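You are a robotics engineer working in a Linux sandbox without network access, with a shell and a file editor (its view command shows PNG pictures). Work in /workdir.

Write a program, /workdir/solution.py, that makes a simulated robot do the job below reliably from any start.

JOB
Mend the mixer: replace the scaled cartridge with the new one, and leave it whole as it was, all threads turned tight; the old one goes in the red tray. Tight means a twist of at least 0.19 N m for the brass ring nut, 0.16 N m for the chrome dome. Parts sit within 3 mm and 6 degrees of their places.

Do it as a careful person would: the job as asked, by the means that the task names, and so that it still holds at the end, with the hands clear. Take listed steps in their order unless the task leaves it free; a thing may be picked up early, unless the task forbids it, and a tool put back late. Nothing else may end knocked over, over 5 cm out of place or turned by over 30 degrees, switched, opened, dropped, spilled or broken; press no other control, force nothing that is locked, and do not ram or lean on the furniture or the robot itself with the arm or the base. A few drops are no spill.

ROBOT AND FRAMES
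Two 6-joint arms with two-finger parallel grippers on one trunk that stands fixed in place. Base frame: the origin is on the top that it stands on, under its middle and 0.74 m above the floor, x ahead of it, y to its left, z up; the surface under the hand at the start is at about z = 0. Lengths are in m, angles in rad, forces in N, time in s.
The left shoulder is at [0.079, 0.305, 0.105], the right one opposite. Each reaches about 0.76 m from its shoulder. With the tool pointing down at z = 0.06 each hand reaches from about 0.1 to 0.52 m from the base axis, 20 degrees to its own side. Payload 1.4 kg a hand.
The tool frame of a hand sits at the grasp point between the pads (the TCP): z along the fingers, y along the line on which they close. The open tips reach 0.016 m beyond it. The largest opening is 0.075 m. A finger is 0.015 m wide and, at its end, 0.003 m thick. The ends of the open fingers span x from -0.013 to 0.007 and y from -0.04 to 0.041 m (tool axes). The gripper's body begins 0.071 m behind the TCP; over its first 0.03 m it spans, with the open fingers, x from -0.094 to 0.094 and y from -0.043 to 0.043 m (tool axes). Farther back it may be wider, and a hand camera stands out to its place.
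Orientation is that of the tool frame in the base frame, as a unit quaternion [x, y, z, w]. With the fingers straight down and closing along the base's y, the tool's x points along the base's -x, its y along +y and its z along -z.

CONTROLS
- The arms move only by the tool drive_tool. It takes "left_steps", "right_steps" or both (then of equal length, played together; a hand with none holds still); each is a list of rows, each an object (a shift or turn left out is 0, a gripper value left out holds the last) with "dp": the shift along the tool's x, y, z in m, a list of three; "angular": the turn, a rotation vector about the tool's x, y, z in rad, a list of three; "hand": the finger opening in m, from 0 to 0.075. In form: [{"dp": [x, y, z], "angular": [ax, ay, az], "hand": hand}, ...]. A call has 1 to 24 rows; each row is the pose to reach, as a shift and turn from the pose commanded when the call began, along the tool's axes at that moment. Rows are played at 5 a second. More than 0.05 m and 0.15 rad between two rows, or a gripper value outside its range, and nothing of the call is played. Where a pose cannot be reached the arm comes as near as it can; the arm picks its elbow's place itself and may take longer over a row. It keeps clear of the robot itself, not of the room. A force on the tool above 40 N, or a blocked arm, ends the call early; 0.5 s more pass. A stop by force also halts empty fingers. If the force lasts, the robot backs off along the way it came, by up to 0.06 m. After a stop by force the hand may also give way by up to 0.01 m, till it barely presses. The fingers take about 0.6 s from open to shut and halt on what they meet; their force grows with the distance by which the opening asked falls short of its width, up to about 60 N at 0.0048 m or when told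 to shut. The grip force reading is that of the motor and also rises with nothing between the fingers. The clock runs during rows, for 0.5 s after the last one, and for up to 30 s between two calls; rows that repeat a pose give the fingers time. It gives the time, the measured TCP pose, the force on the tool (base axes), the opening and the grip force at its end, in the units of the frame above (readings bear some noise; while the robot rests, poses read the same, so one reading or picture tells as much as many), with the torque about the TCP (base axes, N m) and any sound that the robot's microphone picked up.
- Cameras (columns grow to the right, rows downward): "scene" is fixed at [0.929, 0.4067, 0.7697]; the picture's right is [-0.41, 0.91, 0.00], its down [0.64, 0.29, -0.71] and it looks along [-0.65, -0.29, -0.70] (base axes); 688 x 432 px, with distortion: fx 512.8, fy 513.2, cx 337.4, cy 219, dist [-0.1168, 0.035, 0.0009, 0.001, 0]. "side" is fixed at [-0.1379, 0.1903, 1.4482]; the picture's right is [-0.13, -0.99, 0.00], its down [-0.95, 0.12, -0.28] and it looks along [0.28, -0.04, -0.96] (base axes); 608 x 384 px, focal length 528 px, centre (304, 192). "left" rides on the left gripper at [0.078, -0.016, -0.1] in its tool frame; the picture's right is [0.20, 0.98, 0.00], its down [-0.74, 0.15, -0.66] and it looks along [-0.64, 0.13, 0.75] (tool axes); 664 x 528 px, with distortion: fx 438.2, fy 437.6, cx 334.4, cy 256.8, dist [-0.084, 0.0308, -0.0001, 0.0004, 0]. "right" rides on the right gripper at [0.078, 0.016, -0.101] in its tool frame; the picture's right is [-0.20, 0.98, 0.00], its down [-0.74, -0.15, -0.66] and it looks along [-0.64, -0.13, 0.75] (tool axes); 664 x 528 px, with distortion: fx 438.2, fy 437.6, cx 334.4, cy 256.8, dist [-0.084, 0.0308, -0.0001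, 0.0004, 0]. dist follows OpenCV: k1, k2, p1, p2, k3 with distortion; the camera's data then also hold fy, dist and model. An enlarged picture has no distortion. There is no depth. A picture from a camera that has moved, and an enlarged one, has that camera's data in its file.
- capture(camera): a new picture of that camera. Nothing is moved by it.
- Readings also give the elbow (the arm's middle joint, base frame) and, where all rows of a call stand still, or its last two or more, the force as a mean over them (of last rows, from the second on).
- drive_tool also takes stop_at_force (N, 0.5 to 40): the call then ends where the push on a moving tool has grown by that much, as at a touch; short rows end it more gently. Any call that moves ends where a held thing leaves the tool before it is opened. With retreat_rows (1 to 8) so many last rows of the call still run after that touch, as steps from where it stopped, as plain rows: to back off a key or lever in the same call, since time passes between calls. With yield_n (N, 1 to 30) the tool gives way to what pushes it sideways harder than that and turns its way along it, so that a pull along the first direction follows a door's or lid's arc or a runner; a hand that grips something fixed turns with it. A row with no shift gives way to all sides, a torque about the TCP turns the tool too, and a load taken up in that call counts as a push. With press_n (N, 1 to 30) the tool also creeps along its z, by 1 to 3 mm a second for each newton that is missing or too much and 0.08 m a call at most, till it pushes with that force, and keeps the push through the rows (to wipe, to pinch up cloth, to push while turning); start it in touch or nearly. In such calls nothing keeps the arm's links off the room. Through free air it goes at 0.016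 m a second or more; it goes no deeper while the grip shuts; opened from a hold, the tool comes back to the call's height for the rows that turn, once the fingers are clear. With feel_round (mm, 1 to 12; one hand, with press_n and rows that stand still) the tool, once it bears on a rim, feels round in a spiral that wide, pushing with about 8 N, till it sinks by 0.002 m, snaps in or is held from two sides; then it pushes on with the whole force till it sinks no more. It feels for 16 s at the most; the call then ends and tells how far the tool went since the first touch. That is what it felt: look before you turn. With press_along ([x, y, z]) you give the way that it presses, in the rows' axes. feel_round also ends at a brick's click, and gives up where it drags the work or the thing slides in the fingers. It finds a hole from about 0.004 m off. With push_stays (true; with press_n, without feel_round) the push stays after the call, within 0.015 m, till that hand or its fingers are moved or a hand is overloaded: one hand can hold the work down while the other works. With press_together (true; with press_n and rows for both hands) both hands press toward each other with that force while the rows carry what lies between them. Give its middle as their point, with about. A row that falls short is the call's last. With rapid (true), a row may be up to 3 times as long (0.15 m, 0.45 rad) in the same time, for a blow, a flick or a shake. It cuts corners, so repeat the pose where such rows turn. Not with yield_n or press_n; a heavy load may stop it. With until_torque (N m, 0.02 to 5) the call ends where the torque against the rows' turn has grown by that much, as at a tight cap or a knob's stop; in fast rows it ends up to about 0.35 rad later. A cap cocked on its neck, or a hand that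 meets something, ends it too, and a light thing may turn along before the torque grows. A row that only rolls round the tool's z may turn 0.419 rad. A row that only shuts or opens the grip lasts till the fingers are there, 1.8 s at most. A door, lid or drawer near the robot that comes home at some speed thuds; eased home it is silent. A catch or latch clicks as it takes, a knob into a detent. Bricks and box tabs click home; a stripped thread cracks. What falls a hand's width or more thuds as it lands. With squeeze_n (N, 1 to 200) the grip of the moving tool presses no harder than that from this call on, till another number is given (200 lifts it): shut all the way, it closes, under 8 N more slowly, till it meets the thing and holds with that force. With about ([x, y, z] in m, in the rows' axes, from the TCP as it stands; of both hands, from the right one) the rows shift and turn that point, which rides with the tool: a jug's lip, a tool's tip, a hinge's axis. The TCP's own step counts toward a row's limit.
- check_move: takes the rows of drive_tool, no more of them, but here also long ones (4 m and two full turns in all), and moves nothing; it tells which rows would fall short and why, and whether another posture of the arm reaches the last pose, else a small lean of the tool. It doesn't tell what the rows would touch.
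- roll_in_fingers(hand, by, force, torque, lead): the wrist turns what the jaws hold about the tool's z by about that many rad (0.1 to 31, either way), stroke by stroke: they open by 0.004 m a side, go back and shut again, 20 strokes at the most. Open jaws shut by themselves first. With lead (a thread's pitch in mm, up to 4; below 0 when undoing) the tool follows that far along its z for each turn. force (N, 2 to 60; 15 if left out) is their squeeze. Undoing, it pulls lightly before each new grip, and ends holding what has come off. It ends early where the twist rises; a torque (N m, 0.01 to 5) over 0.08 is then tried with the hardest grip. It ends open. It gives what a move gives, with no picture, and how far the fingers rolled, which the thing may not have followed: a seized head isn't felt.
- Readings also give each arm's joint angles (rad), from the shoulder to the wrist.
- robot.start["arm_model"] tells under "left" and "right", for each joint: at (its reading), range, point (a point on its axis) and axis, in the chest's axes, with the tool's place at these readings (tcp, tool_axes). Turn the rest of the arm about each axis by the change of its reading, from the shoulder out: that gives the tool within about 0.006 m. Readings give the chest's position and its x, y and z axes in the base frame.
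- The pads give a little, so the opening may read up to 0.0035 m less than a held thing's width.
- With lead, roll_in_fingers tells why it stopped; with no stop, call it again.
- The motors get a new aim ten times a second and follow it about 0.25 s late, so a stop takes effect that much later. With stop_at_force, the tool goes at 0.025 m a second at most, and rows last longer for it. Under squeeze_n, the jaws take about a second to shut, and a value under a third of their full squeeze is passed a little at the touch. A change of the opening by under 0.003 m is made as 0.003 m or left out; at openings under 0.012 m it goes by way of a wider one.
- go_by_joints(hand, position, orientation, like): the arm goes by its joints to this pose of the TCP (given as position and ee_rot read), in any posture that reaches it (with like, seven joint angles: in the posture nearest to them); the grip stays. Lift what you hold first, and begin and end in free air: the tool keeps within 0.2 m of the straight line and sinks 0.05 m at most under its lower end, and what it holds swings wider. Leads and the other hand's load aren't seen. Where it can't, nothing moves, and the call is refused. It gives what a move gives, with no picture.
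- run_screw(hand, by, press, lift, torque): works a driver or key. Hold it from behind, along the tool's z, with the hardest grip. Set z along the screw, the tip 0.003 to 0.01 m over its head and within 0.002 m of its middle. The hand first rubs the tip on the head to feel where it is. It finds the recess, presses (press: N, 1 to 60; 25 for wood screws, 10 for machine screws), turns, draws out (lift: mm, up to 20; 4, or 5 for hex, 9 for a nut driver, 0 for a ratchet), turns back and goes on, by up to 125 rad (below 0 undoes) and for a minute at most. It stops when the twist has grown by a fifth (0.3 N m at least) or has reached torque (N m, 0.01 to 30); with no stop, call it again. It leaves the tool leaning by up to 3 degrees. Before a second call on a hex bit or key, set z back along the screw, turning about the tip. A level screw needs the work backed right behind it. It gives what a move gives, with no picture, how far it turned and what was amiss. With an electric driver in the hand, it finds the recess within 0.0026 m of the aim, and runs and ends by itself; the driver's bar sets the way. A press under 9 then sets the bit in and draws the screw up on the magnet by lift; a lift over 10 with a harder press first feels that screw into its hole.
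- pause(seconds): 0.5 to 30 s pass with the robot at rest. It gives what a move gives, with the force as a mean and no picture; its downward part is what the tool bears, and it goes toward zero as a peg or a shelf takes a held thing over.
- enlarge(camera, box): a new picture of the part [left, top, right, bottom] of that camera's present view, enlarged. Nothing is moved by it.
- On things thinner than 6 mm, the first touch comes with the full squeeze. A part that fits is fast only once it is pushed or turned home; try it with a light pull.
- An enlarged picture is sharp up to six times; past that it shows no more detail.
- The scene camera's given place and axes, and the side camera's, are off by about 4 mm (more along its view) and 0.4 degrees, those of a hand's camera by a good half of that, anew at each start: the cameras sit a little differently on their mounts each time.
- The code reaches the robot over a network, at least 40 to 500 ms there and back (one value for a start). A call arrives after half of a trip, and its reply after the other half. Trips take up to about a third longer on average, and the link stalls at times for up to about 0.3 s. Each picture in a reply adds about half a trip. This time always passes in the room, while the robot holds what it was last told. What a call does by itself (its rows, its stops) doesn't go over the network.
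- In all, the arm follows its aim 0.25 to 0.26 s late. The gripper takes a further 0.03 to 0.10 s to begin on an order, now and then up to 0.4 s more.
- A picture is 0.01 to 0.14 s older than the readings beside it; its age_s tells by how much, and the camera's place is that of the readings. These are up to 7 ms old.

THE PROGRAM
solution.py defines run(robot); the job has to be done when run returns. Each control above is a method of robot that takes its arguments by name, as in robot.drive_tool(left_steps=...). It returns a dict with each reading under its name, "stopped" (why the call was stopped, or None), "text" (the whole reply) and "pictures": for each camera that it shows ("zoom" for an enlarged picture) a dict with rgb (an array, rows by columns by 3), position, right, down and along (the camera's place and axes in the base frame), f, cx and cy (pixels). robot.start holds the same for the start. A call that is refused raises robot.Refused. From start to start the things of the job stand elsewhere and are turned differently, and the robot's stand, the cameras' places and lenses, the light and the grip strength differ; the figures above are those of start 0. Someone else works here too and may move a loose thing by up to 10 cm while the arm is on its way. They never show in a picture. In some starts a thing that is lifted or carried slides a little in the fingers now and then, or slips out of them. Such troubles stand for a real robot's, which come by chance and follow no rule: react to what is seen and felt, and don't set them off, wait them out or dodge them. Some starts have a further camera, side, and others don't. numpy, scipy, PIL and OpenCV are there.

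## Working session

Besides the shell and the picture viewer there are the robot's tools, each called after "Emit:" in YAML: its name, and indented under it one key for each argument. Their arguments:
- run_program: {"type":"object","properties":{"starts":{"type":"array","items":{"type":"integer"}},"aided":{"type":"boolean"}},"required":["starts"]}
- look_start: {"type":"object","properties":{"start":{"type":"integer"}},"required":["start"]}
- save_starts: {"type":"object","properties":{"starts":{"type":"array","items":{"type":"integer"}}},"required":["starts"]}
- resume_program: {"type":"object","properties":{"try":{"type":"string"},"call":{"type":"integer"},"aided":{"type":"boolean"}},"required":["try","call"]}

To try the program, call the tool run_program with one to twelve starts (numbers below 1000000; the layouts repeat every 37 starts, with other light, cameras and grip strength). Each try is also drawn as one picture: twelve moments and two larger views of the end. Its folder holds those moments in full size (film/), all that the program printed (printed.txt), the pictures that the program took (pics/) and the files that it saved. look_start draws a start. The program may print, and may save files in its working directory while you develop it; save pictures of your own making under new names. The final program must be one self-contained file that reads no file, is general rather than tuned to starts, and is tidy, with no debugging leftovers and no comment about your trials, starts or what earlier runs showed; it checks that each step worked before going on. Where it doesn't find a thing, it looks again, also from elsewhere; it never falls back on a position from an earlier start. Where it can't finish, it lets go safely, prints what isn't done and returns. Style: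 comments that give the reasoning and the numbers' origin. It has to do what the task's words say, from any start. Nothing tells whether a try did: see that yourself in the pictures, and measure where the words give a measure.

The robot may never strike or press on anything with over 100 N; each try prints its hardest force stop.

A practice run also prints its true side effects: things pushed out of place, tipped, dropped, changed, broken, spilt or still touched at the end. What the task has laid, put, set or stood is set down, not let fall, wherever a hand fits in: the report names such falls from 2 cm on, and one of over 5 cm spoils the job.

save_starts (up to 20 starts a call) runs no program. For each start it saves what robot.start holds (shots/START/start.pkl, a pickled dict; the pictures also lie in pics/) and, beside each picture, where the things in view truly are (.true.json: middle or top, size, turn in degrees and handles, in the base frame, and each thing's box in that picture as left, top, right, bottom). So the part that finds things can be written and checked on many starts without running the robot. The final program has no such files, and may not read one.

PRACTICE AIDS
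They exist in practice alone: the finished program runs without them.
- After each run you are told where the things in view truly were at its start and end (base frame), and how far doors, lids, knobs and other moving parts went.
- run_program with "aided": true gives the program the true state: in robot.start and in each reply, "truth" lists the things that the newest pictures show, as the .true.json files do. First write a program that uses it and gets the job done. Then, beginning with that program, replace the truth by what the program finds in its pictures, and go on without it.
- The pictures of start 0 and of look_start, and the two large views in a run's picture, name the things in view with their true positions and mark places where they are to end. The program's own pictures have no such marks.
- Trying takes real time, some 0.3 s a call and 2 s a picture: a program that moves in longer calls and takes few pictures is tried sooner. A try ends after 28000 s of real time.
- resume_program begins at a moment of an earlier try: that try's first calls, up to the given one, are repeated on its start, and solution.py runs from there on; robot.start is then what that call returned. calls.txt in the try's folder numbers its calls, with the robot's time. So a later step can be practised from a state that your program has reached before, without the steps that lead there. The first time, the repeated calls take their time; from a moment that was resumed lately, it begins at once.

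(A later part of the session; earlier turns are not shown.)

```bash
cd /workdir; sed -n 1051,1520p solution.py
```

```text
class Thing:
    """A shape at a place."""

    def __init__(self, name, shape, pose=None):
        self.name, self.shape, self.pose = name, shape, pose

    def hides(self, eye, points, grown=0.0):
        local = self.pose.inv()
        return self.shape.hides(local(eye), local(points), grown)

    def distance(self, other):
        """Clearance to another thing, or 0.05 m if it is at least that."""
        relative = self.pose.inv() @ other.pose
        return min(self.shape.distance(relative(other.shape.probes)),
                   other.shape.distance(relative.inv()(self.shape.probes)))

    @property
    def heights(self):
        z = self.pose(self.shape.corners)[:, 2]
        return z.min(), z.max()


# ---------------------------------------------------------------------------- measuring parts

def expected_edges(view, shape, pose, others, spacing):
    """Points about `spacing` pixels apart on the edges that the shape would show there."""
    eye = view.camera.p
    points, vectors = shape.outline(pose.inv()(eye))
    points, vectors = pose(points), vectors @ pose.R.T
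    ends = view.project(points + vectors / 2), view.project(points - vectors / 2)
    lengths = np.linalg.norm(ends[1] - ends[0], axis=1)
    reached = np.cumsum(lengths * view.framed(view.project(points)))
    marks = np.arange(spacing / 2, reached.max(initial=0), spacing)
    piece = np.searchsorted(reached, marks)
    vectors = vectors[piece]
    points = points[piece] + vectors * (0.5 - (reached[piece] - marks) / lengths[piece])[:, None]
    shown = view.sees(points, 5, 0.5 * MM)
    for other in others:
        shown &= ~other.hides(eye, points, -0.3 * MM)
    return points[shown], vectors[shown]


def doubled(normals):
    """Directions in the form in which `View.grain` holds them."""
    return np.c_[normals[:, 0] ** 2 - normals[:, 1] ** 2, 2 * normals[:, 0] * normals[:, 1]]


def agreement(view, field, points, tangents, shifts):
    """For each shift of the points: how many lie on edges that run their way, less those across."""
    pixels = view.project(points + shifts[:, None])
    way = doubled(view.across(points, tangents)[1])
    return ((view.sample(field, pixels) * way).sum(2) * view.framed(pixels)).sum(1)


def scan(views, shape, poses, shifts, step, others=()):
    """Try every pose with every shift, which lie `step` apart; returns the best, and its score."""
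    scores, counts = np.zeros((len(poses), len(shifts))), np.zeros(len(poses))
    for view in views:
        per_m = view.focal[0] / np.linalg.norm(poses[0].p - view.camera.p)
        field = cv2.GaussianBlur(view.grain, (0, 0), max(0.4 * step * per_m, 0.5))
        for i, pose in enumerate(poses):
            points, tangents = expected_edges(view, shape, pose, others, 3 * MM * per_m)
            scores[i] += agreement(view, field, points, tangents, shifts)
            counts[i] += len(points)
    scores /= counts[:, None] + 10      # the extra keeps a few lucky points from winning
    i, k = np.unravel_index(scores.argmax(), scores.shape)
    return poses[i].shifted(shifts[k]), scores[i, k]


def sweep(views, shape, poses, middle, reach, rise, step=3 * MM):
    """Like `scan`, for very many poses round one middle, shifted that far aside and in height.

    Seen from afar a shift only moves the outline across the picture, so many shifts look alike.
    Returns each of the poses with its best shift, the best first.
    """
    steps = np.arange(-round(reach / step), round(reach / step) + 1) * step
    shifts, looks = grid(steps, steps, steps[np.abs(steps) < rise + step / 2]), []
    for view in views:
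        per_m = view.focal[0] / np.linalg.norm(middle - view.camera.p)
        moves = (view.project(middle + shifts) - view.project(middle)) / (0.7 * step * per_m)
        moves, which = np.unique(np.round(moves), axis=0, return_inverse=True)
        field = cv2.GaussianBlur(view.grain, (0, 0), 0.4 * step * per_m)
        field[[0, -1]] = field[:, [0, -1]] = 0
        looks.append((view, per_m, field, moves * 0.7 * step * per_m, which.ravel()))
    found = []
    for pose in poses:
        scores, count = np.zeros(len(shifts)), 0
        for view, per_m, field, moves, which in looks:
            points, tangents = expected_edges(view, shape, pose, (), 4 * MM * per_m)
            pixels, normals = view.across(points, tangents)
            grain = view.sample(field, pixels + moves[:, None])
            scores += np.einsum('snk,nk->s', grain, doubled(normals))[which]
            count += len(points)
        # Where the pictures leave the height open, the least change of it wins.
        scores = scores / (count + 30) - 0.02 * np.abs(shifts[:, 2]) / rise
        found.append((scores.max(), pose.shifted(shifts[scores.argmax()])))
    return [pose for _, pose in sorted(found, key=lambda entry: -entry[0])]


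def level_shifts(reach, step):
    """A square grid of shifts in the x-y plane."""
    steps = np.arange(-round(reach / step), round(reach / step) + 1) * step
    return grid(steps, steps, [0.0])


def level_freedom(shift, rise, yaw):
    """The ways in which a resting thing's pose is unsure, as `refine` takes them."""
    return np.diag([shift, shift, rise, 0.003, 0.003, yaw])


def refine(views, shape, pose, freedom, others=(), reaches=(2.5, 1.5, 0.8, 0.8)):
    """Pull a pose onto the nearest edges in the pictures (Gauss-Newton, robustly weighted).

    Each row of `freedom` is one way in which it may move: a shift and turn of one standard
    deviation.  Each round looks for edges within a reach, in mm.  Returns the pose, and the
    share of its edges that the pictures bear out.
    """
    moved = np.zeros(len(freedom))
    for reach in reaches:
        rows, misses, scales, tried = [], [], [], 0
        for view in views:
            per_m = view.focal[0] / np.linalg.norm(pose.p - view.camera.p)
            points, tangents = expected_edges(view, shape, pose, others, max(3, 0.8 * MM * per_m))
            pixels, normals = view.across(points, tangents)
            span = max(2, round(reach * MM * per_m))
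            steps, rises = view.profiles(view.tones, pixels, normals, span)
            rises = np.linalg.norm(rises, axis=2)
            # Chrome mirrors many lines, so a near edge counts for more than a strong one.
            merit = np.sqrt(rises) * np.exp(-(steps / span) ** 2)
            offsets, heights = best_peaks(steps, rises, merit)
            found = heights > 0.025
            slopes = view.slopes(points, normals)
            rows.append(np.c_[slopes, np.cross(points - pose.p, slopes)][found] @ freedom.T)
            misses.append(offsets[found])
            scales.append(np.full(found.sum(), max(0.6, span / 5)))
            tried += len(points)
        rows, misses, scales = map(np.concatenate, (rows, misses, scales))
        step = np.zeros(len(freedom))
        for widen in (3, 2, 1, 1):
            weighted = rows.T * robust_weights(misses - rows @ step, widen * scales) / SHARED
            step = np.linalg.solve(weighted @ rows + np.eye(len(step)), weighted @ misses - moved)
        twist, moved = step @ freedom, moved + step
        pose = pose.turned(twist[3:]).shifted(twist[:3])
    return pose, np.sum(np.abs(misses - rows @ step) < 1.5 * scales) / (tried + 20)


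def match(views, shape, pose, others):
    """Fit a rough pose to pictures from several sides; returns it, and how well the edges agree.

    The calibration leaves such pictures some mm apart, so each is first slid onto the outline.
    """
    slid = [copy.copy(view) for view in views]
    freedom = np.diag([3 * MM] * 3 + [0.12] * 3)
    for reach, step in ((5, 1.2), (3, 0.8), (2.5, 0.5), (1, 0.35)):
        shifts = level_shifts(reach * MM, step * MM)
        fits = [scan([view], shape, [pose], shifts @ view.camera.R.T, step * MM, others)
                for view in slid]
        for view, (own, _) in zip(slid, fits):
            view.tool = view.tool.shifted(pose.p - own.p)
        if reach > 1:
            pose = refine(slid, shape, pose, freedom, others, [2.5 * step] * 2)[0]
    middle = np.mean([view.tool.p - moved.tool.p for view, moved in zip(views, slid)], 0)
    return pose.shifted(middle), np.mean([score for _, score in fits])


# ---------------------------------------------------------------------------- the bench

TRUNK = np.zeros(3)
AHEAD = np.array([0.24, 0.0, 0.0])      # from the arm's foot to the middle of its working area
REACH = 0.5                             # how far from its foot the arm can pick things up
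HOVER = 0.05                            # how far above a grip the hand stops to look
HIGH = 0.07                             # only what rests on the mixer has its middle above this
PAD = np.array([0.0, 0.0, 8 * MM])      # the point between the pads that is put on a part's axis
CIRCLE = np.radians(np.arange(0, 360, 15))
QUARTERS = CIRCLE[::6]

# How a part can rest other than upright: on its side, or upside down.  The small angles are
# those by which it tips till its flange and its body, or its cap and its handle, both bear.
TOPPLED = {
    'cartridge': [turn([0, math.pi / 2, 0])],
    'nut': [turn([0, math.pi / 2 + 0.12, 0]), turn([0, math.pi, 0])],
    'dome': [turn([0, math.pi / 2, 0]), turn([0, math.pi, 0])],
    'lever': [turn([0, math.pi + 0.06, 0]),
              *[turn([0, 0.13, 0]) @ turn([side * math.pi / 2, 0, 0]) for side in (-1, 1)]],
}

# `refine` bears out 0.45 to 0.75 of the edges of a part that is there, and 0.35 by chance.
SURE = 0.4
# `match` scores 0.45 to 0.7 on the part itself, and under 0.4 on other things.
PLAIN, LIKELY = 0.5, 0.35


def is_endwise(grip):
    """Whether the fingers shut along the part's axis."""
    return abs(grip.R[2, 1]) > 0.7


def by_handle(grip):
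    """Whether the pads are clear of the lever's cap, out on its handle."""
    return grip(PAD)[0] > 28 * MM


class Part(Thing):
    """A part of the mixer: its width where it is gripped, and how low the finger tips may go."""

    def __init__(self, name, kind, width, tips, colour=None):
        super().__init__(name, ROUND_CARTRIDGE if kind == 'cartridge' else assembly(kind))
        self.kind, self.width, self.tips, self.colour = kind, width * MM, tips * MM, colour
        self.threaded = kind in ('dome', 'nut')
        self.centre = self.shape.corners[:, 2].max() / 2 * UP
        self.heart = self.centre + [0.02 * (kind == 'lever'), 0, 0]     # the middle of its bulk
        self.reach = 0.09 if kind == 'lever' else 0.055                 # how much a search looks at
        self.keyed = True       # whether its turn about its own axis is known, or does not matter

    @property
    def upright(self):
        return self.pose.tilt < 0.6

    @property
    def middle(self):
        return self.pose(self.centre)

    def width_at(self, grip):
        """What the fingers shut on: a cartridge's body, neck or stem; a lever's cap or handle."""
        if self.kind != 'cartridge':
            return 26 * MM if is_endwise(grip) else 20.6 * MM if by_handle(grip) else self.width
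        height = grip(PAD)[2]
        return 35 * MM if height < 36 * MM else 24 * MM if height < 57 * MM else self.width

    def opening(self, grip):
        """How far the fingers open for a grip; round a lying part, no wider than needed."""
        askew = 0.2 if self.kind == 'lever' else abs(grip.R[2, 1])
        spare = 26 if self.upright else 13 + 24 * askew
        return min(OPEN, self.width_at(grip) + spare * MM)

    def attitudes(self):
        """Rotations 15 degrees apart: all there are, but the lever only pitched, not rolled askew.

        Its long handle needs finer steps, which are taken for the ways in which it rests.
        """
        if self.kind != 'lever':
            return [turn(yaw * UP) @ turn([0, tilt, 0]) for tilt in CIRCLE[:13]
                    for yaw in np.linspace(0, 2 * math.pi, max(1, round(24 * math.sin(tilt))), False)]
        pitches = np.radians([-30, -15, *range(15, 91, 15), 135, 150, 165, 195, 210, 225])
        leaning = [turn([0, pitch, 0]) for pitch in pitches]
        leaning += [turn([0, pitch, 0]) @ R for R in TOPPLED['lever'][1:] for pitch in (-0.26, 0.26)]
        fine = np.radians(range(0, 360, 5))
        return ([turn(yaw * UP) @ R for R in leaning for yaw in CIRCLE]
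                + [turn(yaw * UP) @ R for R in self.restings() for yaw in fine])

    def restings(self):
        """The rotations, yaw aside, in which it can rest on a level surface."""
        return [np.eye(3), *TOPPLED[self.kind]]

    def rested(self, R):
        """The pose so turned in which it touches the plane z = 0, its middle over the origin."""
        return Pose([*-(R @ self.centre)[:2], -(self.shape.corners @ R[2]).min()], R)

    def is_like(self, pose, other):
        """Whether two poses are so near that a fit would take both to the same one."""
        if gap(pose(self.heart), other(self.heart)) >= 12 * MM:
            return False
        if self.kind == 'lever':
            return pose.offset(other)[1] <= 0.5
        return pose.R[:, 2] @ other.R[:, 2] >= math.cos(0.4)

    def trust(self, views, pose, score):
        """A score of its edges, raised or lowered as its own colour shows there or does not."""
        inside = pose(0.75 * self.shape.probes + 0.25 * self.centre)
        ring = lathe((1.6 * np.linalg.norm(self.shape.corners - self.centre, axis=1).max(), 0))

        def share(colour):
            """How much more of the part has this colour than of what shows round it."""
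            own = np.concatenate([view.tinted(colour, inside) for view in views])
            rest = np.concatenate([view.tinted(colour, pose(self.centre) + ring @ view.camera.R.T)
                                   for view in views])
            return own.sum() / (len(own) + 1) - 2 * rest.sum() / (len(rest) + 1)

        if self.colour:
            return score + np.interp(share(self.colour), [0.1, 0.35], [-0.2, 0.1])
        # The scaled cartridge has the new one's shape, but not its blue.
        return score - 0.3 * (self.kind == 'cartridge' and share('blue') > 0.2)


def flank(view, place, side):
    """How far, in mm, the outline of the new cartridge standing there reaches to that side."""
    _, green, blue = view.tones.transpose(2, 0, 1)
    radii = np.arange(15.5, 22, 0.25)
    points = place + (radii[:, None, None] * heading(side) + np.arange(8, 33)[:, None] * UP) * MM
    # Clipped, so that the board, its wooden rim and the table all look alike behind the blue.
    blueness = np.maximum(view.sample(blue - green, view.project(points)), 0.03)
    drops = -np.gradient(blueness.mean(1))[None]
    return best_peaks(radii, drops, (drops > 0.4 * drops.max()) * radii)[0][0]


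class Bench:
    """Finds the things on the table, and keeps track of them."""

    def __init__(self, arm):
        self.arm = arm
        self.foot = arm.kin.points[0] * [1, 1, 0]
        self.mixer, self.tray = Thing('mixer', assembly('mixer')), Thing('red tray', TRAY)
        # The finger tips stay above whatever is next below each part on the mixer.
        self.lever = Part('lever', 'lever', width=44.5, tips=4.5)
        self.dome = Part('chrome dome', 'dome', width=46, tips=3.5)
        self.nut = Part('ring nut', 'nut', width=35.8, tips=8.5, colour='brass')
        self.old = Part('scaled cartridge', 'cartridge', width=9, tips=58.5)
        self.new = Part('new cartridge', 'cartridge', width=9, tips=58.5, colour='blue')
        self.mounted = [self.old, self.nut, self.dome, self.lever]
        self.held, self.grip = None, None       # the grip is the tool's pose in the part's frame
        self.lost = None                        # a part whose pose is only a guess
        self.board, self.first_sight = None, None
        self.attempt = 0                        # each new attempt at a step looks from new places

    def things(self, *but):
        """All that is known to stand about."""
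        every = self.mixer, self.tray, self.lever, self.dome, self.nut, self.old, self.new
        return [thing for thing in every if thing.pose and thing is not self.held
                and all(thing.name != other.name for other in but)]

    def load(self, tool):
        """The held part, as a list of none or one thing, when the tool has this pose."""
        return [Thing('load', self.held.shape, tool @ self.grip.inv())] if self.held else []

    def lowest(self, tool):
        """The height of the lowest point of the hand and its load."""
        hand = Thing('hand', self.arm.hand(self.arm.width), tool)
        return min(thing.heights[0] for thing in [hand, *self.load(tool)])

    def ceiling(self):
        """The height above which the hand is clear of all on the board."""
        if self.mixer.pose is None:
            return 0.22         # the mixer's 0.168, and 50 mm for an arm that is not calibrated
        if self.lost:
            return 0.205        # a dropped part may have come to rest on top of the mixer
        # A lever held askew may swing its handle lower on the way than at either end.
        askew = self.held is self.lever and self.grip.R[2, 2] > -0.7
        return max(thing.heights[1] for thing in self.things()) + (40 if askew else 15) * MM

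    def level(self, points):
        """Height of the surface under each point."""
        def within(thing, size):
            return (np.abs(thing.pose.inv()(points)[:, :2]) < np.array(size) / 2).all(1)

        return np.select([within(self.mixer, PLATE_SIZE), within(self.tray, TRAY_SIZE),
                          self.board.covers(points)], [PLATE_TOP, TRAY_FLOOR, BOARD_TOP], 0.0)

    def level_at(self, point):
        return self.level(point[None])[0]

    def seat(self, part):
        return self.mixer.pose.raised(SEATS[part.kind] * MM)

    def stack(self):
        """The mixer with all that is on it, as one shape."""
        return assembly('mixer', *[part.kind for part in self.mounted])

    def move_mixer(self, pose):
        """Take the mixer to stand upright, with its rim where this pose has it."""
        rim = SEATS['dome'] * MM * UP
        self.mixer.pose = standing(pose(rim) - rim, pose.yaw)
        for part in self.mounted:
            part.pose = self.seat(part)

    def is_on_top(self, point):
        return gap(point, self.mixer.pose.p) < 0.06 and point[2] > HIGH

    def room_for(self, part, pose):
        """How far a part in this pose would be from all other things."""
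        there = Thing(part.name, part.shape, pose)
        return min(there.distance(thing) for thing in self.things(part))

    # ------------------------------------------------------------------------ looking about

    def aloft(self, tool):
        """A pose above this one, not too near the arm's foot, from which the hand can swing."""
        arm = self.arm
        tool = tool.shifted(max(0.0, 0.18 - gap(tool.p, self.foot)) * heading(arm.bearing(tool.p)))
        # A hand that leans far over cannot rise as it is: it comes round to an easier slant.
        for share in (0, 0.25, 0.5, 1):
            pose = tool.toward(pointing_down(tool.p, arm.bearing(tool.p), 0.4), share)
            for _ in range(3):
                pose = arm.leaned(pose.raised(max(0.0, self.ceiling() - self.lowest(pose))))
            if arm.room(pose) > arm.SPARE - 0.01:
                break
        return pose

    def rise(self):
        """Take the hand aloft; from close by the foot, first straight up and only then outward."""
        arm = self.arm
        if gap(arm.pose.p, self.foot) < 0.18 and self.lowest(arm.pose) < HOVER / 2:
            arm.move(arm.pose.raised(HOVER))
        if self.lowest(arm.pose) < self.ceiling() - 5 * MM:
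            arm.move(self.aloft(arm.pose))

    def outlooks(self, middle, reach, points, seed):
        """Postures aloft from which to look toward a place, and which of the points each shows.

        The hand stays within 0.3 m of its foot, for tall things may stand behind the board.
        """
        arm, floor, seed = self.arm, self.ceiling() + 10 * MM, seed + 10 * self.attempt
        spread = math.atan2(reach, gap(middle, self.foot))
        bearings = arm.bearing(middle) + np.array([-spread, 0, spread])

        def allowed(tool):
            return (0.14 < gap(tool.p, self.foot) < 0.3 and gap(tool.p, TRUNK) > 0.16
                    and floor < self.lowest(tool) < floor + 0.03 + reach / 2)

        choice = np.concatenate([postures(arm, bearing, 900, seed) for bearing in bearings])
        choice, shown = foresee(arm, choice, points, allowed)
        # Few postures show a place near the foot, so more are tried round the best ones.
        best = np.repeat(choice[np.argsort(-shown.sum(1))[:16]], 100, 0)
        more = foresee(arm, np.random.default_rng(seed).normal(best, 0.2), points, allowed)
        return np.r_[choice, more[0]], np.r_[shown, more[1]]

    def look_over(self, middle, reach, count, seed=0):
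        """Pictures that between them cover a patch of the table.  The hand must be aloft."""
        cells = np.array([cell for cell in middle * [1, 1, 0] + level_shifts(reach, reach / 7)
                          if gap(cell, middle) < reach and gap(cell, self.foot) > 0.07
                          and cell[0] > self.foot[0]])
        chosen = covering(*self.outlooks(middle, reach, cells, seed), count)
        return [self.look_from(q) for q in tour(self.arm.q, chosen)]

    def look_round(self, point, radius, seed):
        """Enlarged pictures of a place, from three unlike sides.  The hand must be aloft."""
        marks = point + 0.6 * radius * np.array([heading(yaw) for yaw in CIRCLE[::3]])
        choice, shown = self.outlooks(point, 0.1, marks, seed)
        if len(choice) == 0:
            return []
        eyes = np.array([(self.arm.pose_at(q) @ self.arm.mount).p for q in choice])
        if point[2] < HIGH:
            stack = Thing('stack', self.stack(), self.mixer.pose)
            shown &= ~np.array([stack.hides(eye, marks) for eye in eyes])
        # The twenty postures that show the most of it, and all that are as good.
        good = shown.sum(1) >= max(1, np.sort(shown.sum(1))[-20:][0])
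        chosen = spread_out(choice[good], unit(eyes[good] - point), 3)
        return [self.look_from(q, point, radius) for q in tour(self.arm.q, chosen)]

    def look_from(self, q, at=None, radius=0.0):
        """A picture from a posture, or from as near to it as the controller lets the arm come."""
        try:
            self.arm.swing(q)
        except Mishap:
            if self.arm.stopped != OUT_OF_REACH:
                raise
        return self.arm.look(at, radius)

    # ------------------------------------------------------------------------ the survey

    def survey(self):
        """Calibrate camera and arm, and find the board, the mixer, the tray and the new cartridge.

        Before the calibration the board's edges may show 150 pixels off, so the fits begin with
        that reach.  After each of them the board is found anew: a rough fit may have taken the
        tray's side for the board's end, and the better map then tells.
        """
        arm = self.arm
        arm.errors, self.lost = np.zeros_like(arm.errors), None
        for thing in self.things():
            thing.pose = None
        # Up a little before the wrist starts to lean, as the fingers may be just beside the mixer.
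        arm.move(arm.pose.raised(15 * MM))
        arm.move(arm.pose.raised(0.25 - arm.pose.p[2]))
        views = self.look_for_board()
        calibrate(arm, views, [self.board], (150, 150, 80, 40, 20, 8))
        self.find_board(views)
        calibrate(arm, views, [self.board], (40, 20, 8))
        views += self.look_at_plate(self.find_plate(views))
        calibrate(arm, views, [self.board], (100, 50, 20))
        self.find_board(views)
```

```bash
cd /workdir; sed -n 1521,1930p solution.py
```

```text
        calibrate(arm, views, [self.board], (30, 16, 8))
        self.find_mixer(views)
        self.calibrate_on_plate(views)
        self.find_tray(views)
        # Edges that were there from the first count against a find; green that has gone, for it.
        plan = self.chart(views)
        self.first_sight = 1.5 * plan.busy(0.06) - 0.25 * plan.share('green')
        self.new.pose, self.lost = next(self.sightings(self.new, views), None), None
        if self.new.pose is None:
            raise Mishap('the new cartridge is not to be seen')

    def look_for_board(self):
        """Look the table over, ever more widely, till the board shows; returns the pictures.

        With the mixer and the tray on it, the board scores 0.65 when all of it is in view.
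        """
        views, middle = [], self.foot + AHEAD
        for seed in range(3):
            views += self.look_over(middle, 0.3 + 0.05 * seed, 4, seed)
            fit_mount(self.arm, views)
            score = self.find_board(views)
            if score > 0.5:
                break
            if score > 0.15:
                middle = self.board.pose.p
        if score < 0.3:
            raise GiveUp('the green board is not to be seen')
        return views

    def look_at_plate(self, plate):
        """Twelve pictures of the mixer, from postures that differ enough to tell the joints apart."""
        arm = self.arm
        marks = plate(np.r_[box((-0.08, 0.08), (-0.06, 0.06), (PLATE_TOP,)), [0.163 * UP]])

        def allowed(tool):
            return (0.215 < tool.p[2] < 0.3
                    and 0.14 < gap(tool.p, self.foot) < gap(plate.p, self.foot) + 0.03)

        choice = postures(arm, arm.bearing(plate.p), 7000, self.attempt)
        choice, shown = foresee(arm, choice, marks, allowed, 12)
        choice = choice[shown.sum(1) >= 4]
        # The pitch has the narrowest range and the roll the widest, so they are weighted to suit.
        chosen = spread_out(choice, choice * [1, 1, 1, 2, 1, 0.4], 12)
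        return [self.look_from(q) for q in tour(arm.q, chosen)]

    def calibrate_on_plate(self, views):
        """The fine calibration, with the mixer's plate as a second landmark."""
        pose = standing(self.mixer.pose.p * [1, 1, 0], self.mixer.pose.yaw)
        plate = Landmark(PLATE_SIZE, PLATE_TOP, False, pose)
        # What stands on the plate hides some of its edges, and the plate some of the board's.
        bulk = Shape(*SOLIDS['mixer'][1:], box((-78, 78), (-58, 58), (10, 16)))
        others = [Thing('bulk', bulk, pose), *self.mounted]
        if calibrate(self.arm, views, [self.board, plate], (14, 8, 4, 3, 2.5), others) < 0.5:
            raise Mishap('the arm cannot be calibrated, as the pictures do not agree')
        self.move_mixer(plate.pose)

    def find_board(self, views):
        """The board is the rectangle that covers all the green; returns how much of it is green."""
        plan = Plan(views, self.foot + AHEAD, 0.6, BOARD_TOP)
        pose, score = plan.rectangle(1.2 * plan.share('green') - 0.2, BOARD_SIZE)
        self.board = Landmark(BOARD_SIZE, BOARD_TOP, True, pose)
        return score

    def find_plate(self, views):
        """The mixer's base plate shows as a gap in the board's green."""
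        plan = Plan(views, self.board.pose.p, 0.35, BOARD_TOP)
        bare = np.clip(1 - 3 * plan.share('green') - 3 * plan.share('red'), -1, 1)
        pose, score = plan.rectangle(bare * self.board.covers(plan.cells, -5 * MM), PLATE_SIZE)
        if score < 0.3:
            raise Mishap('the mixer is not to be seen on the board')
        return pose

    def find_mixer(self, views):
        """The plate gives the mixer's place, and the spout which way it faces."""
        plate, views = self.find_plate(views), views[-6:]
        poses = [plate.turned(yaw * UP) for yaw in np.radians([-3, 0, 3, 177, 180, 183])]
        pose = scan(views, self.stack(), poses, level_shifts(18 * MM, 3 * MM), 3 * MM)[0]
        self.move_mixer(refine(views, self.stack(), pose, level_freedom(5 * MM, 1 * MM, 0.05))[0])

    def find_tray(self, views):
        """The tray is a rectangle of red; if only some of it shows, the hand looks there again."""
        for seed in range(3):
            plan = Plan(views, self.board.pose.p, 0.5, TRAY_RIM)
            pose, score = plan.rectangle(2 * plan.share('red') - 1, TRAY_SIZE)
            if score > 0.75:
                self.tray.pose = pose
                return
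            middle, reach = (pose.p, 0.12) if score > 0.2 else (self.board.pose.p, 0.4)
            views = self.look_over(middle, reach, 4, seed)
        raise Mishap('the red tray is not to be seen')

    # ------------------------------------------------------------------------ searching

    def chart(self, views):
        """A plan of the table in the arm's reach, at the height of a lying part's middle."""
        return Plan(views, self.foot + AHEAD, REACH, 12 * MM, self.level)

    def places(self, part, views, near):
        """Where something has come since the survey, or the part's colour shows; likeliest first."""
        plan = self.chart(views)
        plan.seen &= [self.shown(view, plan.cells, part) for view in views]
        evidence = plan.busy(0) - 0.25 * plan.share('green') - self.first_sight - 0.1
        if part.colour:
            evidence += 0.6 * plan.specks(part.colour) - 0.1
        # Large patches near where it was lost come first; only those in the arm's reach count.
        blobs = [(math.sqrt(weight) / (0.1 + gap(point, near)), point)
                 for weight, point in plan.blobs(np.where(plan.seen.any(0), evidence, -0.1))
                 if weight > 0.3 and 0.08 < gap(point, self.foot) < REACH and gap(point, TRUNK) > 0.08]
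        return [point + part.centre / 4 for _, point in sorted(blobs, key=lambda blob: -blob[0])]

    def half_on(self, part):
        """The pose of a part that is half way onto the mixer."""
        return self.mixer.pose.raised((RESTS[part.kind] + CATCHES[part.kind]) / 2 * MM)

    def is_borne(self, part, pose):
        """Whether a part in this pose would be caught on the mixer's top, or touch something."""
        if np.all(np.abs(pose(part.centre) - self.half_on(part)(part.centre)) < [0.01, 0.01, 0.025]):
            return pose.tilt < 0.9
        points = pose(part.shape.probes)
        above = np.min(points[:, 2] - self.level(points))
        return abs(min(above, self.room_for(part, pose))) < 10 * MM

    def guesses(self, part, views, place):
        """Up to eight unlike poses about that place, in which the part roughly fits the pictures."""
        poses, rise = [Pose(place - R @ part.heart, R) for R in part.attitudes()], 24 * MM
        if place[2] < HIGH:
            floor, rise = self.level_at(place), 12 * MM
            poses = [pose.raised(floor - pose(part.shape.corners)[:, 2].min()) for pose in poses]
        kept = []
        for pose in sweep(views, part.shape, poses, place, part.reach / 2, rise):
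            if not any(part.is_like(pose, other) for other in kept) and self.is_borne(part, pose):
                kept.append(pose)
                if len(kept) == 8:
                    break
        return kept

    def sharpened(self, lever, views, pose):
        """A guess at the lever's pose, bettered by a finer sweep: its handle's tip is far out."""
        heart, across = pose(lever.heart), unit(np.cross(UP, pose.R[:, 0]))
        poses = [pose.turned(yaw * UP + pitch * across, heart)
                 for yaw in (0, -0.09, 0.09) for pitch in (0, -0.09, 0.09)]
        return sweep(views, lever.shape, poses, heart, 8 * MM, 4 * MM, 2 * MM)[0]

    def recognise(self, part, views, place):
        """How well the part fits the pictures about that place, and in which pose it does so."""
        others, guesses = self.things(part), self.guesses(part, views, place)
        if part is self.lever:
            guesses = [self.sharpened(part, views, pose) for pose in guesses]
        if self.is_on_top(place):
            # The sweep takes the whole outline to show, which it does not in or on the mixer.
            heights = np.arange(RESTS[part.kind], CATCHES[part.kind] + 2, 2) * MM
            poses, shifts = [self.mixer.pose.raised(z) for z in heights], level_shifts(4 * MM, 2 * MM)
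            guesses.append(scan(views, part.shape, poses, shifts, 2 * MM, others)[0])
        fits = [match(views, part.shape, pose, others) for pose in guesses]
        return max([(part.trust(views, pose, score), pose) for pose, score in fits],
                   key=lambda fit: fit[0], default=(0.0, None))

    def sightings(self, part, views=None):
        """Poses at which a part may be: where it was, then what searches near and far bring up.

        The near search covers the 0.1 m by which a part may be moved or roll, and the part itself;
        the far ones cover the board with its surroundings, and at last all that is in reach.
        """
        if part.pose and part is not self.lost:
            yield part.pose
        self.lost, near = part, part.middle if part.pose else self.board.pose.p
        areas = (near, 0.18), (self.board.pose.p, 0.4), (near, 0.18), (self.foot + AHEAD, REACH)
        for seed, (middle, reach) in enumerate(areas):
            self.rise()
            self.arm.fingers(OPEN)
            if seed or not views:
                views = self.look_over(middle, reach, round(2 + 12 * reach), seed)
            places, best = self.places(part, views, near)[:2 + seed], (0.0, None)
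            if part.pose:
                # The plan shows nothing of what has come to rest on the mixer's top or its spout.
                rank = 1 if self.is_on_top(near) else len(places)
                places[rank:rank] = self.half_on(part)(part.heart), self.mixer.pose([0.065, 0, 0.095])
            for place in places:
                if close := self.look_round(place, part.reach, seed):
                    best = max(best, self.recognise(part, close, place), key=lambda fit: fit[0])
                if best[0] > PLAIN:
                    break
            if best[0] > LIKELY:
                part.keyed = part is not self.new
                yield self.settled(part, best[1])

    def settled(self, part, pose):
        """A measured pose, put right where it is near one in which the part rests on the surface."""
        for R in part.restings():
            up = R[2]
            if part is not self.lever:
                # A round part rests so however it is turned about its own axis.
                roll = math.atan2(pose.R[2, 1], pose.R[2, 0])
                up = turn(roll * UP) @ [math.hypot(*up[:2]), 0, up[2]]
            level = pose.turned(np.cross(pose.R @ up, UP), pose(part.heart))
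            points = level(part.shape.probes)
            height = np.min(points[:, 2] - self.level(points))
            if (pose.R @ up)[2] > math.cos(0.12) and abs(height) < 10 * MM:
                return level.raised(-height)
        return pose

    # ------------------------------------------------------------------------ looking closely

    def rests(self, part):
        """Whether a part lies on the surface, in one of the ways in which it can rest by itself."""
        if abs(part.heights[0] - self.level_at(part.middle)) >= 6 * MM:
            return False
        if part is self.lever:
            return any(R[2] @ part.pose.R[2] > math.cos(0.1) for R in part.restings())
        return any(abs(math.acos(R[2, 2]) - part.pose.tilt) < 0.1 for R in part.restings())

    def measure(self, part, view):
        """Update a loose part's pose from a close picture; False if it is not there.

        The scan reaches 9 mm, which is what the fingers' opening leaves to spare on each side.
        """
        others, pose = self.things(part), part.pose
        freedom = level_freedom(3 * MM, 0.7 * MM, 0.06)
        if self.rests(part):
            pose = pose.raised(self.level_at(part.middle) - part.heights[0])
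        else:
            freedom[3:5, 3:5] = 0.05 * np.eye(2)
        turns = [-0.12, -0.06, 0, 0.06, 0.12]
        if abs(pose.R[2, 2]) > 0.9 and part is not self.lever:
            turns, freedom[5] = [0], 0.0        # it looks the same however it is turned
        poses = [pose.turned(yaw * UP, part.middle) for yaw in turns]
        # A lying part is seen at a low angle, where an error in height would put it far off.
        sight = view.camera.p - part.middle
        shifts = np.concatenate([level_shifts(9 * MM, 1.5 * MM) + z * MM * sight / sight[2]
                                 for z in ([0] if part.upright else [0, -2, 2, 4])])
        pose = scan([view], part.shape, poses, shifts, 1.5 * MM, others)[0]
        pose, share = refine([view], part.shape, pose, freedom, others)
        if part.trust([view], pose, share) <= SURE:
            return False
        part.pose = pose
        return True

    def measure_mixer(self, view):
        """Update the mixer's pose from a close picture; False if it is not there.

        What is left of the arm's errors is nearly the same here as where the hand is to work.
        """
        others, stack = self.load(view.tool) + self.things(self.mixer, *self.mounted), self.stack()
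        pose = standing(self.mixer.pose.p * [1, 1, 0], self.mixer.pose.yaw)
        pose = scan([view], stack, [pose], level_shifts(6 * MM, 1.5 * MM), 1.5 * MM, others)[0]
        pose, share = refine([view], stack, pose, level_freedom(3 * MM, 1 * MM, 0.01), others)
        if share > 0.3:
            self.move_mixer(pose)
        return share > 0.3

    def measure_held(self, view):
        """Update the grip; False if the part does not show in the fingers.

        Between flat pads a part can only slide in their plane, or spin.  The grip as it was taken
        is trusted, unless one in which the part has slid fits clearly better.
        """
        shape, guess = self.held.shape, view.tool @ self.grip.inv()
        (x, y, z), pad, still = view.tool.R.T, view.tool(PAD), np.zeros(3)
        freedom = np.array([2 * MM * np.r_[x, still],
                            0.4 * MM * np.r_[y, still],
                            1.5 * MM * np.r_[z, still],
                            0.015 * np.r_[np.cross(y, guess.p - pad), y],
                            0.03 * (self.held is self.lever) * np.r_[still, guess.R[:, 2]]])
        pose, share = refine([view], shape, guess, freedom)
        poses = [guess.turned(pitch * y, pad) for pitch in np.arange(-0.48, 0.5, 0.06)]
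        shifts = level_shifts(12 * MM, 1.5 * MM) @ np.array([x, z, y])
        slid = scan([view], shape, poses, shifts, 1.5 * MM)[0]
        slid, slid_share = refine([view], shape, slid, 2 * freedom)
        self.grip = (slid if slid_share > share + 0.06 else pose).inv() @ view.tool
        return max(share, slid_share) > 0.3

    def measure_stem(self, part, view):
        """Find an upright cartridge's turn, up to a quarter, from its square stem."""
        yaws = part.pose.yaw + np.radians(np.arange(-44, 46, 2))
        poses, shifts = [standing(part.pose.p, yaw) for yaw in yaws], level_shifts(2 * MM, 0.5 * MM)
        stem = scan([view], Shape(STEM), poses, shifts, 0.5 * MM, self.things(part))[0]
        part.pose = standing(part.pose.p, stem.yaw)

    def shown(self, view, points, *but):
        """Which points the picture shows, past the hand, its load and the things about."""
        shown = view.sees(points, 3, 4 * MM)
        for thing in self.load(view.tool) + self.things(*but):
            shown &= ~thing.hides(view.camera.p, points, 5 * MM)
        return shown

    def is_clear(self, view, spot):
        """Whether the picture shows nothing but the board round a spot, as far as it shows it."""
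        cells = spot + level_shifts(25 * MM, 5 * MM)
        cells = cells[self.shown(view, cells)]
        return view.sample(view.colours['green'], view.project(cells)).sum() >= 0.9 * len(cells)

    def tray_stayed(self, view):
        """Whether the picture shows red where the tray should be, and none just round it."""
        local = level_shifts(0.12, 4 * MM) + BOARD_TOP * UP
        cells, eye = self.tray.pose(local), self.tray.pose.inv()(view.camera.p)
        inner, edge, outer = (TRAY_HULL.hides(eye, local, grown * MM) for grown in (-6, 6, 25))
        shown = self.shown(view, cells, self.tray)
        red = view.sample(view.colours['red'], view.project(cells)) > 0
        return all(right[shown & zone].sum() > 0.92 * (shown & zone).sum()
                   for right, zone in ((red, inner), (~red, outer & ~edge)))


# ---------------------------------------------------------------------------- the job

# The threads: their pitch, the turns from start to seat, and the twist asked for, in N m.
LEAD = 1.5 * MM
TURNS = {'nut': 3.0, 'dome': 1.5}
TIGHT = {'nut': 0.19, 'dome': 0.16}
OVERREAD = 2            # the wrist's friction adds up to half to a twist, so twice as much is asked
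STROKE = 1.6            # how far the hand turns to each side of the arm's bearing; its stop is at 2.1
RUNNING = 40            # the squeeze for a loose thread, in N: light enough to let the part centre
# How far up its axis a toppled part is gripped, in mm: where its bulk is.
WAIST = {'cartridge': 16.0, 'nut': 5.0, 'dome': 4.0, 'lever': 11.0}
# Where a part is tried in turn if it does not go on, in mm.  The pictures place it to about
# 1.3 mm along x and 0.7 mm along y, and the parts' lead-ins take up about 2 mm.
FEELING = [(0, 0), (2, 0), (-2, 0), (0, 2), (0, -2), (4, 1), (-4, -1), (3, -2), (-3, 2)]


def hold(point, yaw, lean):
    """The tool pose that has the pads on a point."""
    tool = pointing_down(point, yaw, lean)
    return tool.shifted(-tool.R @ PAD)


def upright_hold(part, yaw, lean, higher):
    """The hold on an upright part that takes the finger tips as low as they may go, or higher."""
    tips_below_pads = (TIP - PAD[2]) * math.cos(lean) + 6.5 * MM * abs(math.sin(lean))
    return part.pose @ hold((part.tips + higher + tips_below_pads) * UP, yaw - part.pose.yaw, lean)


def slant(grip):
    """How far a hand on the lever has come round from its top, over the back of its cap."""
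    return wrap(math.atan2(grip.R[0, 2], -grip.R[2, 2]) - math.pi / 2) + math.pi / 2


def needs_dragging(grip):
    """Whether a lever so held can be righted by its handle's tip, but not by the wrist alone."""
    least = 1.0 if grip.R[1, 1] > 0 else 0.7        # the wrist leans farther one way than the other
    return not (is_endwise(grip) or by_handle(grip)) and least < slant(grip) < 2.75


def best_of(options, merit):
    """The best option, by a merit of up to 1; the longer the search, the less will do."""
    best = 0.0, None
    for tried, option in enumerate(options):
        best = max(best, (merit(option), option), key=lambda entry: entry[0])
        if best[0] >= max(0.95 - tried / 200, 0.01):
            break
    return best[1]


class Job(Bench):
    """Takes the mixer apart and puts it together again."""

    def __init__(self, arm):
        super().__init__(arm)
        self.steps = [(self.remove, part) for part in (self.lever, self.dome, self.nut, self.old)]
        self.steps += [(self.fit, part) for part in (self.new, self.nut, self.dome, self.lever)]
        self.surveyed = False
        self.held_width = 0.0       # the opening when the fingers last shut on something
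        self.failed = []            # holds that came to nothing

    # ------------------------------------------------------------------------ getting about

    def travel(self, tool):
        """Up, across and down again to a pose in free air."""
        self.rise()
        q = self.arm.joints_for(self.aloft(tool))
        if q is None:
            raise Mishap('a place is out of reach')
        self.arm.swing(q)
        self.arm.move(tool)

    def leeway(self, tool, opening, obstacles):
        """How well a pose suits the arm: 1 with room to spare all round, 0 or less if not at all.

        Room to spare is 12 mm, thrice the arm's error, and 0.25 rad in each joint.
        """
        arm, board = self.arm, self.board.pose
        q = arm.joints_for(tool)
        if q is None or arm.kin.room(q).min() < arm.SPARE - 0.01:
            return -1.0
        hand = Thing('hand', arm.hand(opening), tool)
        points = tool(hand.shape.probes)
        # The fingers may come close to the surface; the rest of the hand should not.
        heights = points[:, 2] - self.level(points) + 10 * MM * (hand.shape.probes[:, 2] > -45 * MM)
        clearance = min(heights.min(), arm.clearance(q, tool, hand.shape) - 6 * MM,
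                        *[hand.distance(thing) for thing in obstacles])
        # Nothing is known of what stands behind the board, so the hand rather keeps out of there.
        away = board.R[:, 1] * np.sign((board.p - self.foot) @ board.R[:, 1])
        beyond = ((points - board.p) @ away).max() - BOARD_SIZE[1] / 2
        return min(1.0, clearance / (12 * MM), np.delete(arm.kin.room(q), arm.PITCH).min() / 0.25,
                   np.interp(beyond, [0.02, 0.1], [1, 0.1]))

    def way_up(self, tool):
        """Poses along the way from a hold up to where the hand can swing."""
        hover = self.arm.leaned(tool.raised(HOVER))
        aloft = self.aloft(hover)
        return [tool, tool.toward(hover, 0.5),
                *[self.arm.leaned(hover.toward(aloft, k / 3)) for k in range(4)]]

    def access(self, tool, part, opening=None):
        """The least leeway on the way down to a hold on a part."""
        obstacles = self.things(*([self.mixer, *self.mounted] if part in self.mounted else [part]))
        opening = opening or part.opening(self.grip if part is self.held else part.pose.inv() @ tool)
        leeway = self.leeway(tool, opening, obstacles)
        if leeway <= 0:
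            return leeway
        return min(leeway, *[self.leeway(pose, opening, obstacles) for pose in self.way_up(tool)[1:]])
```

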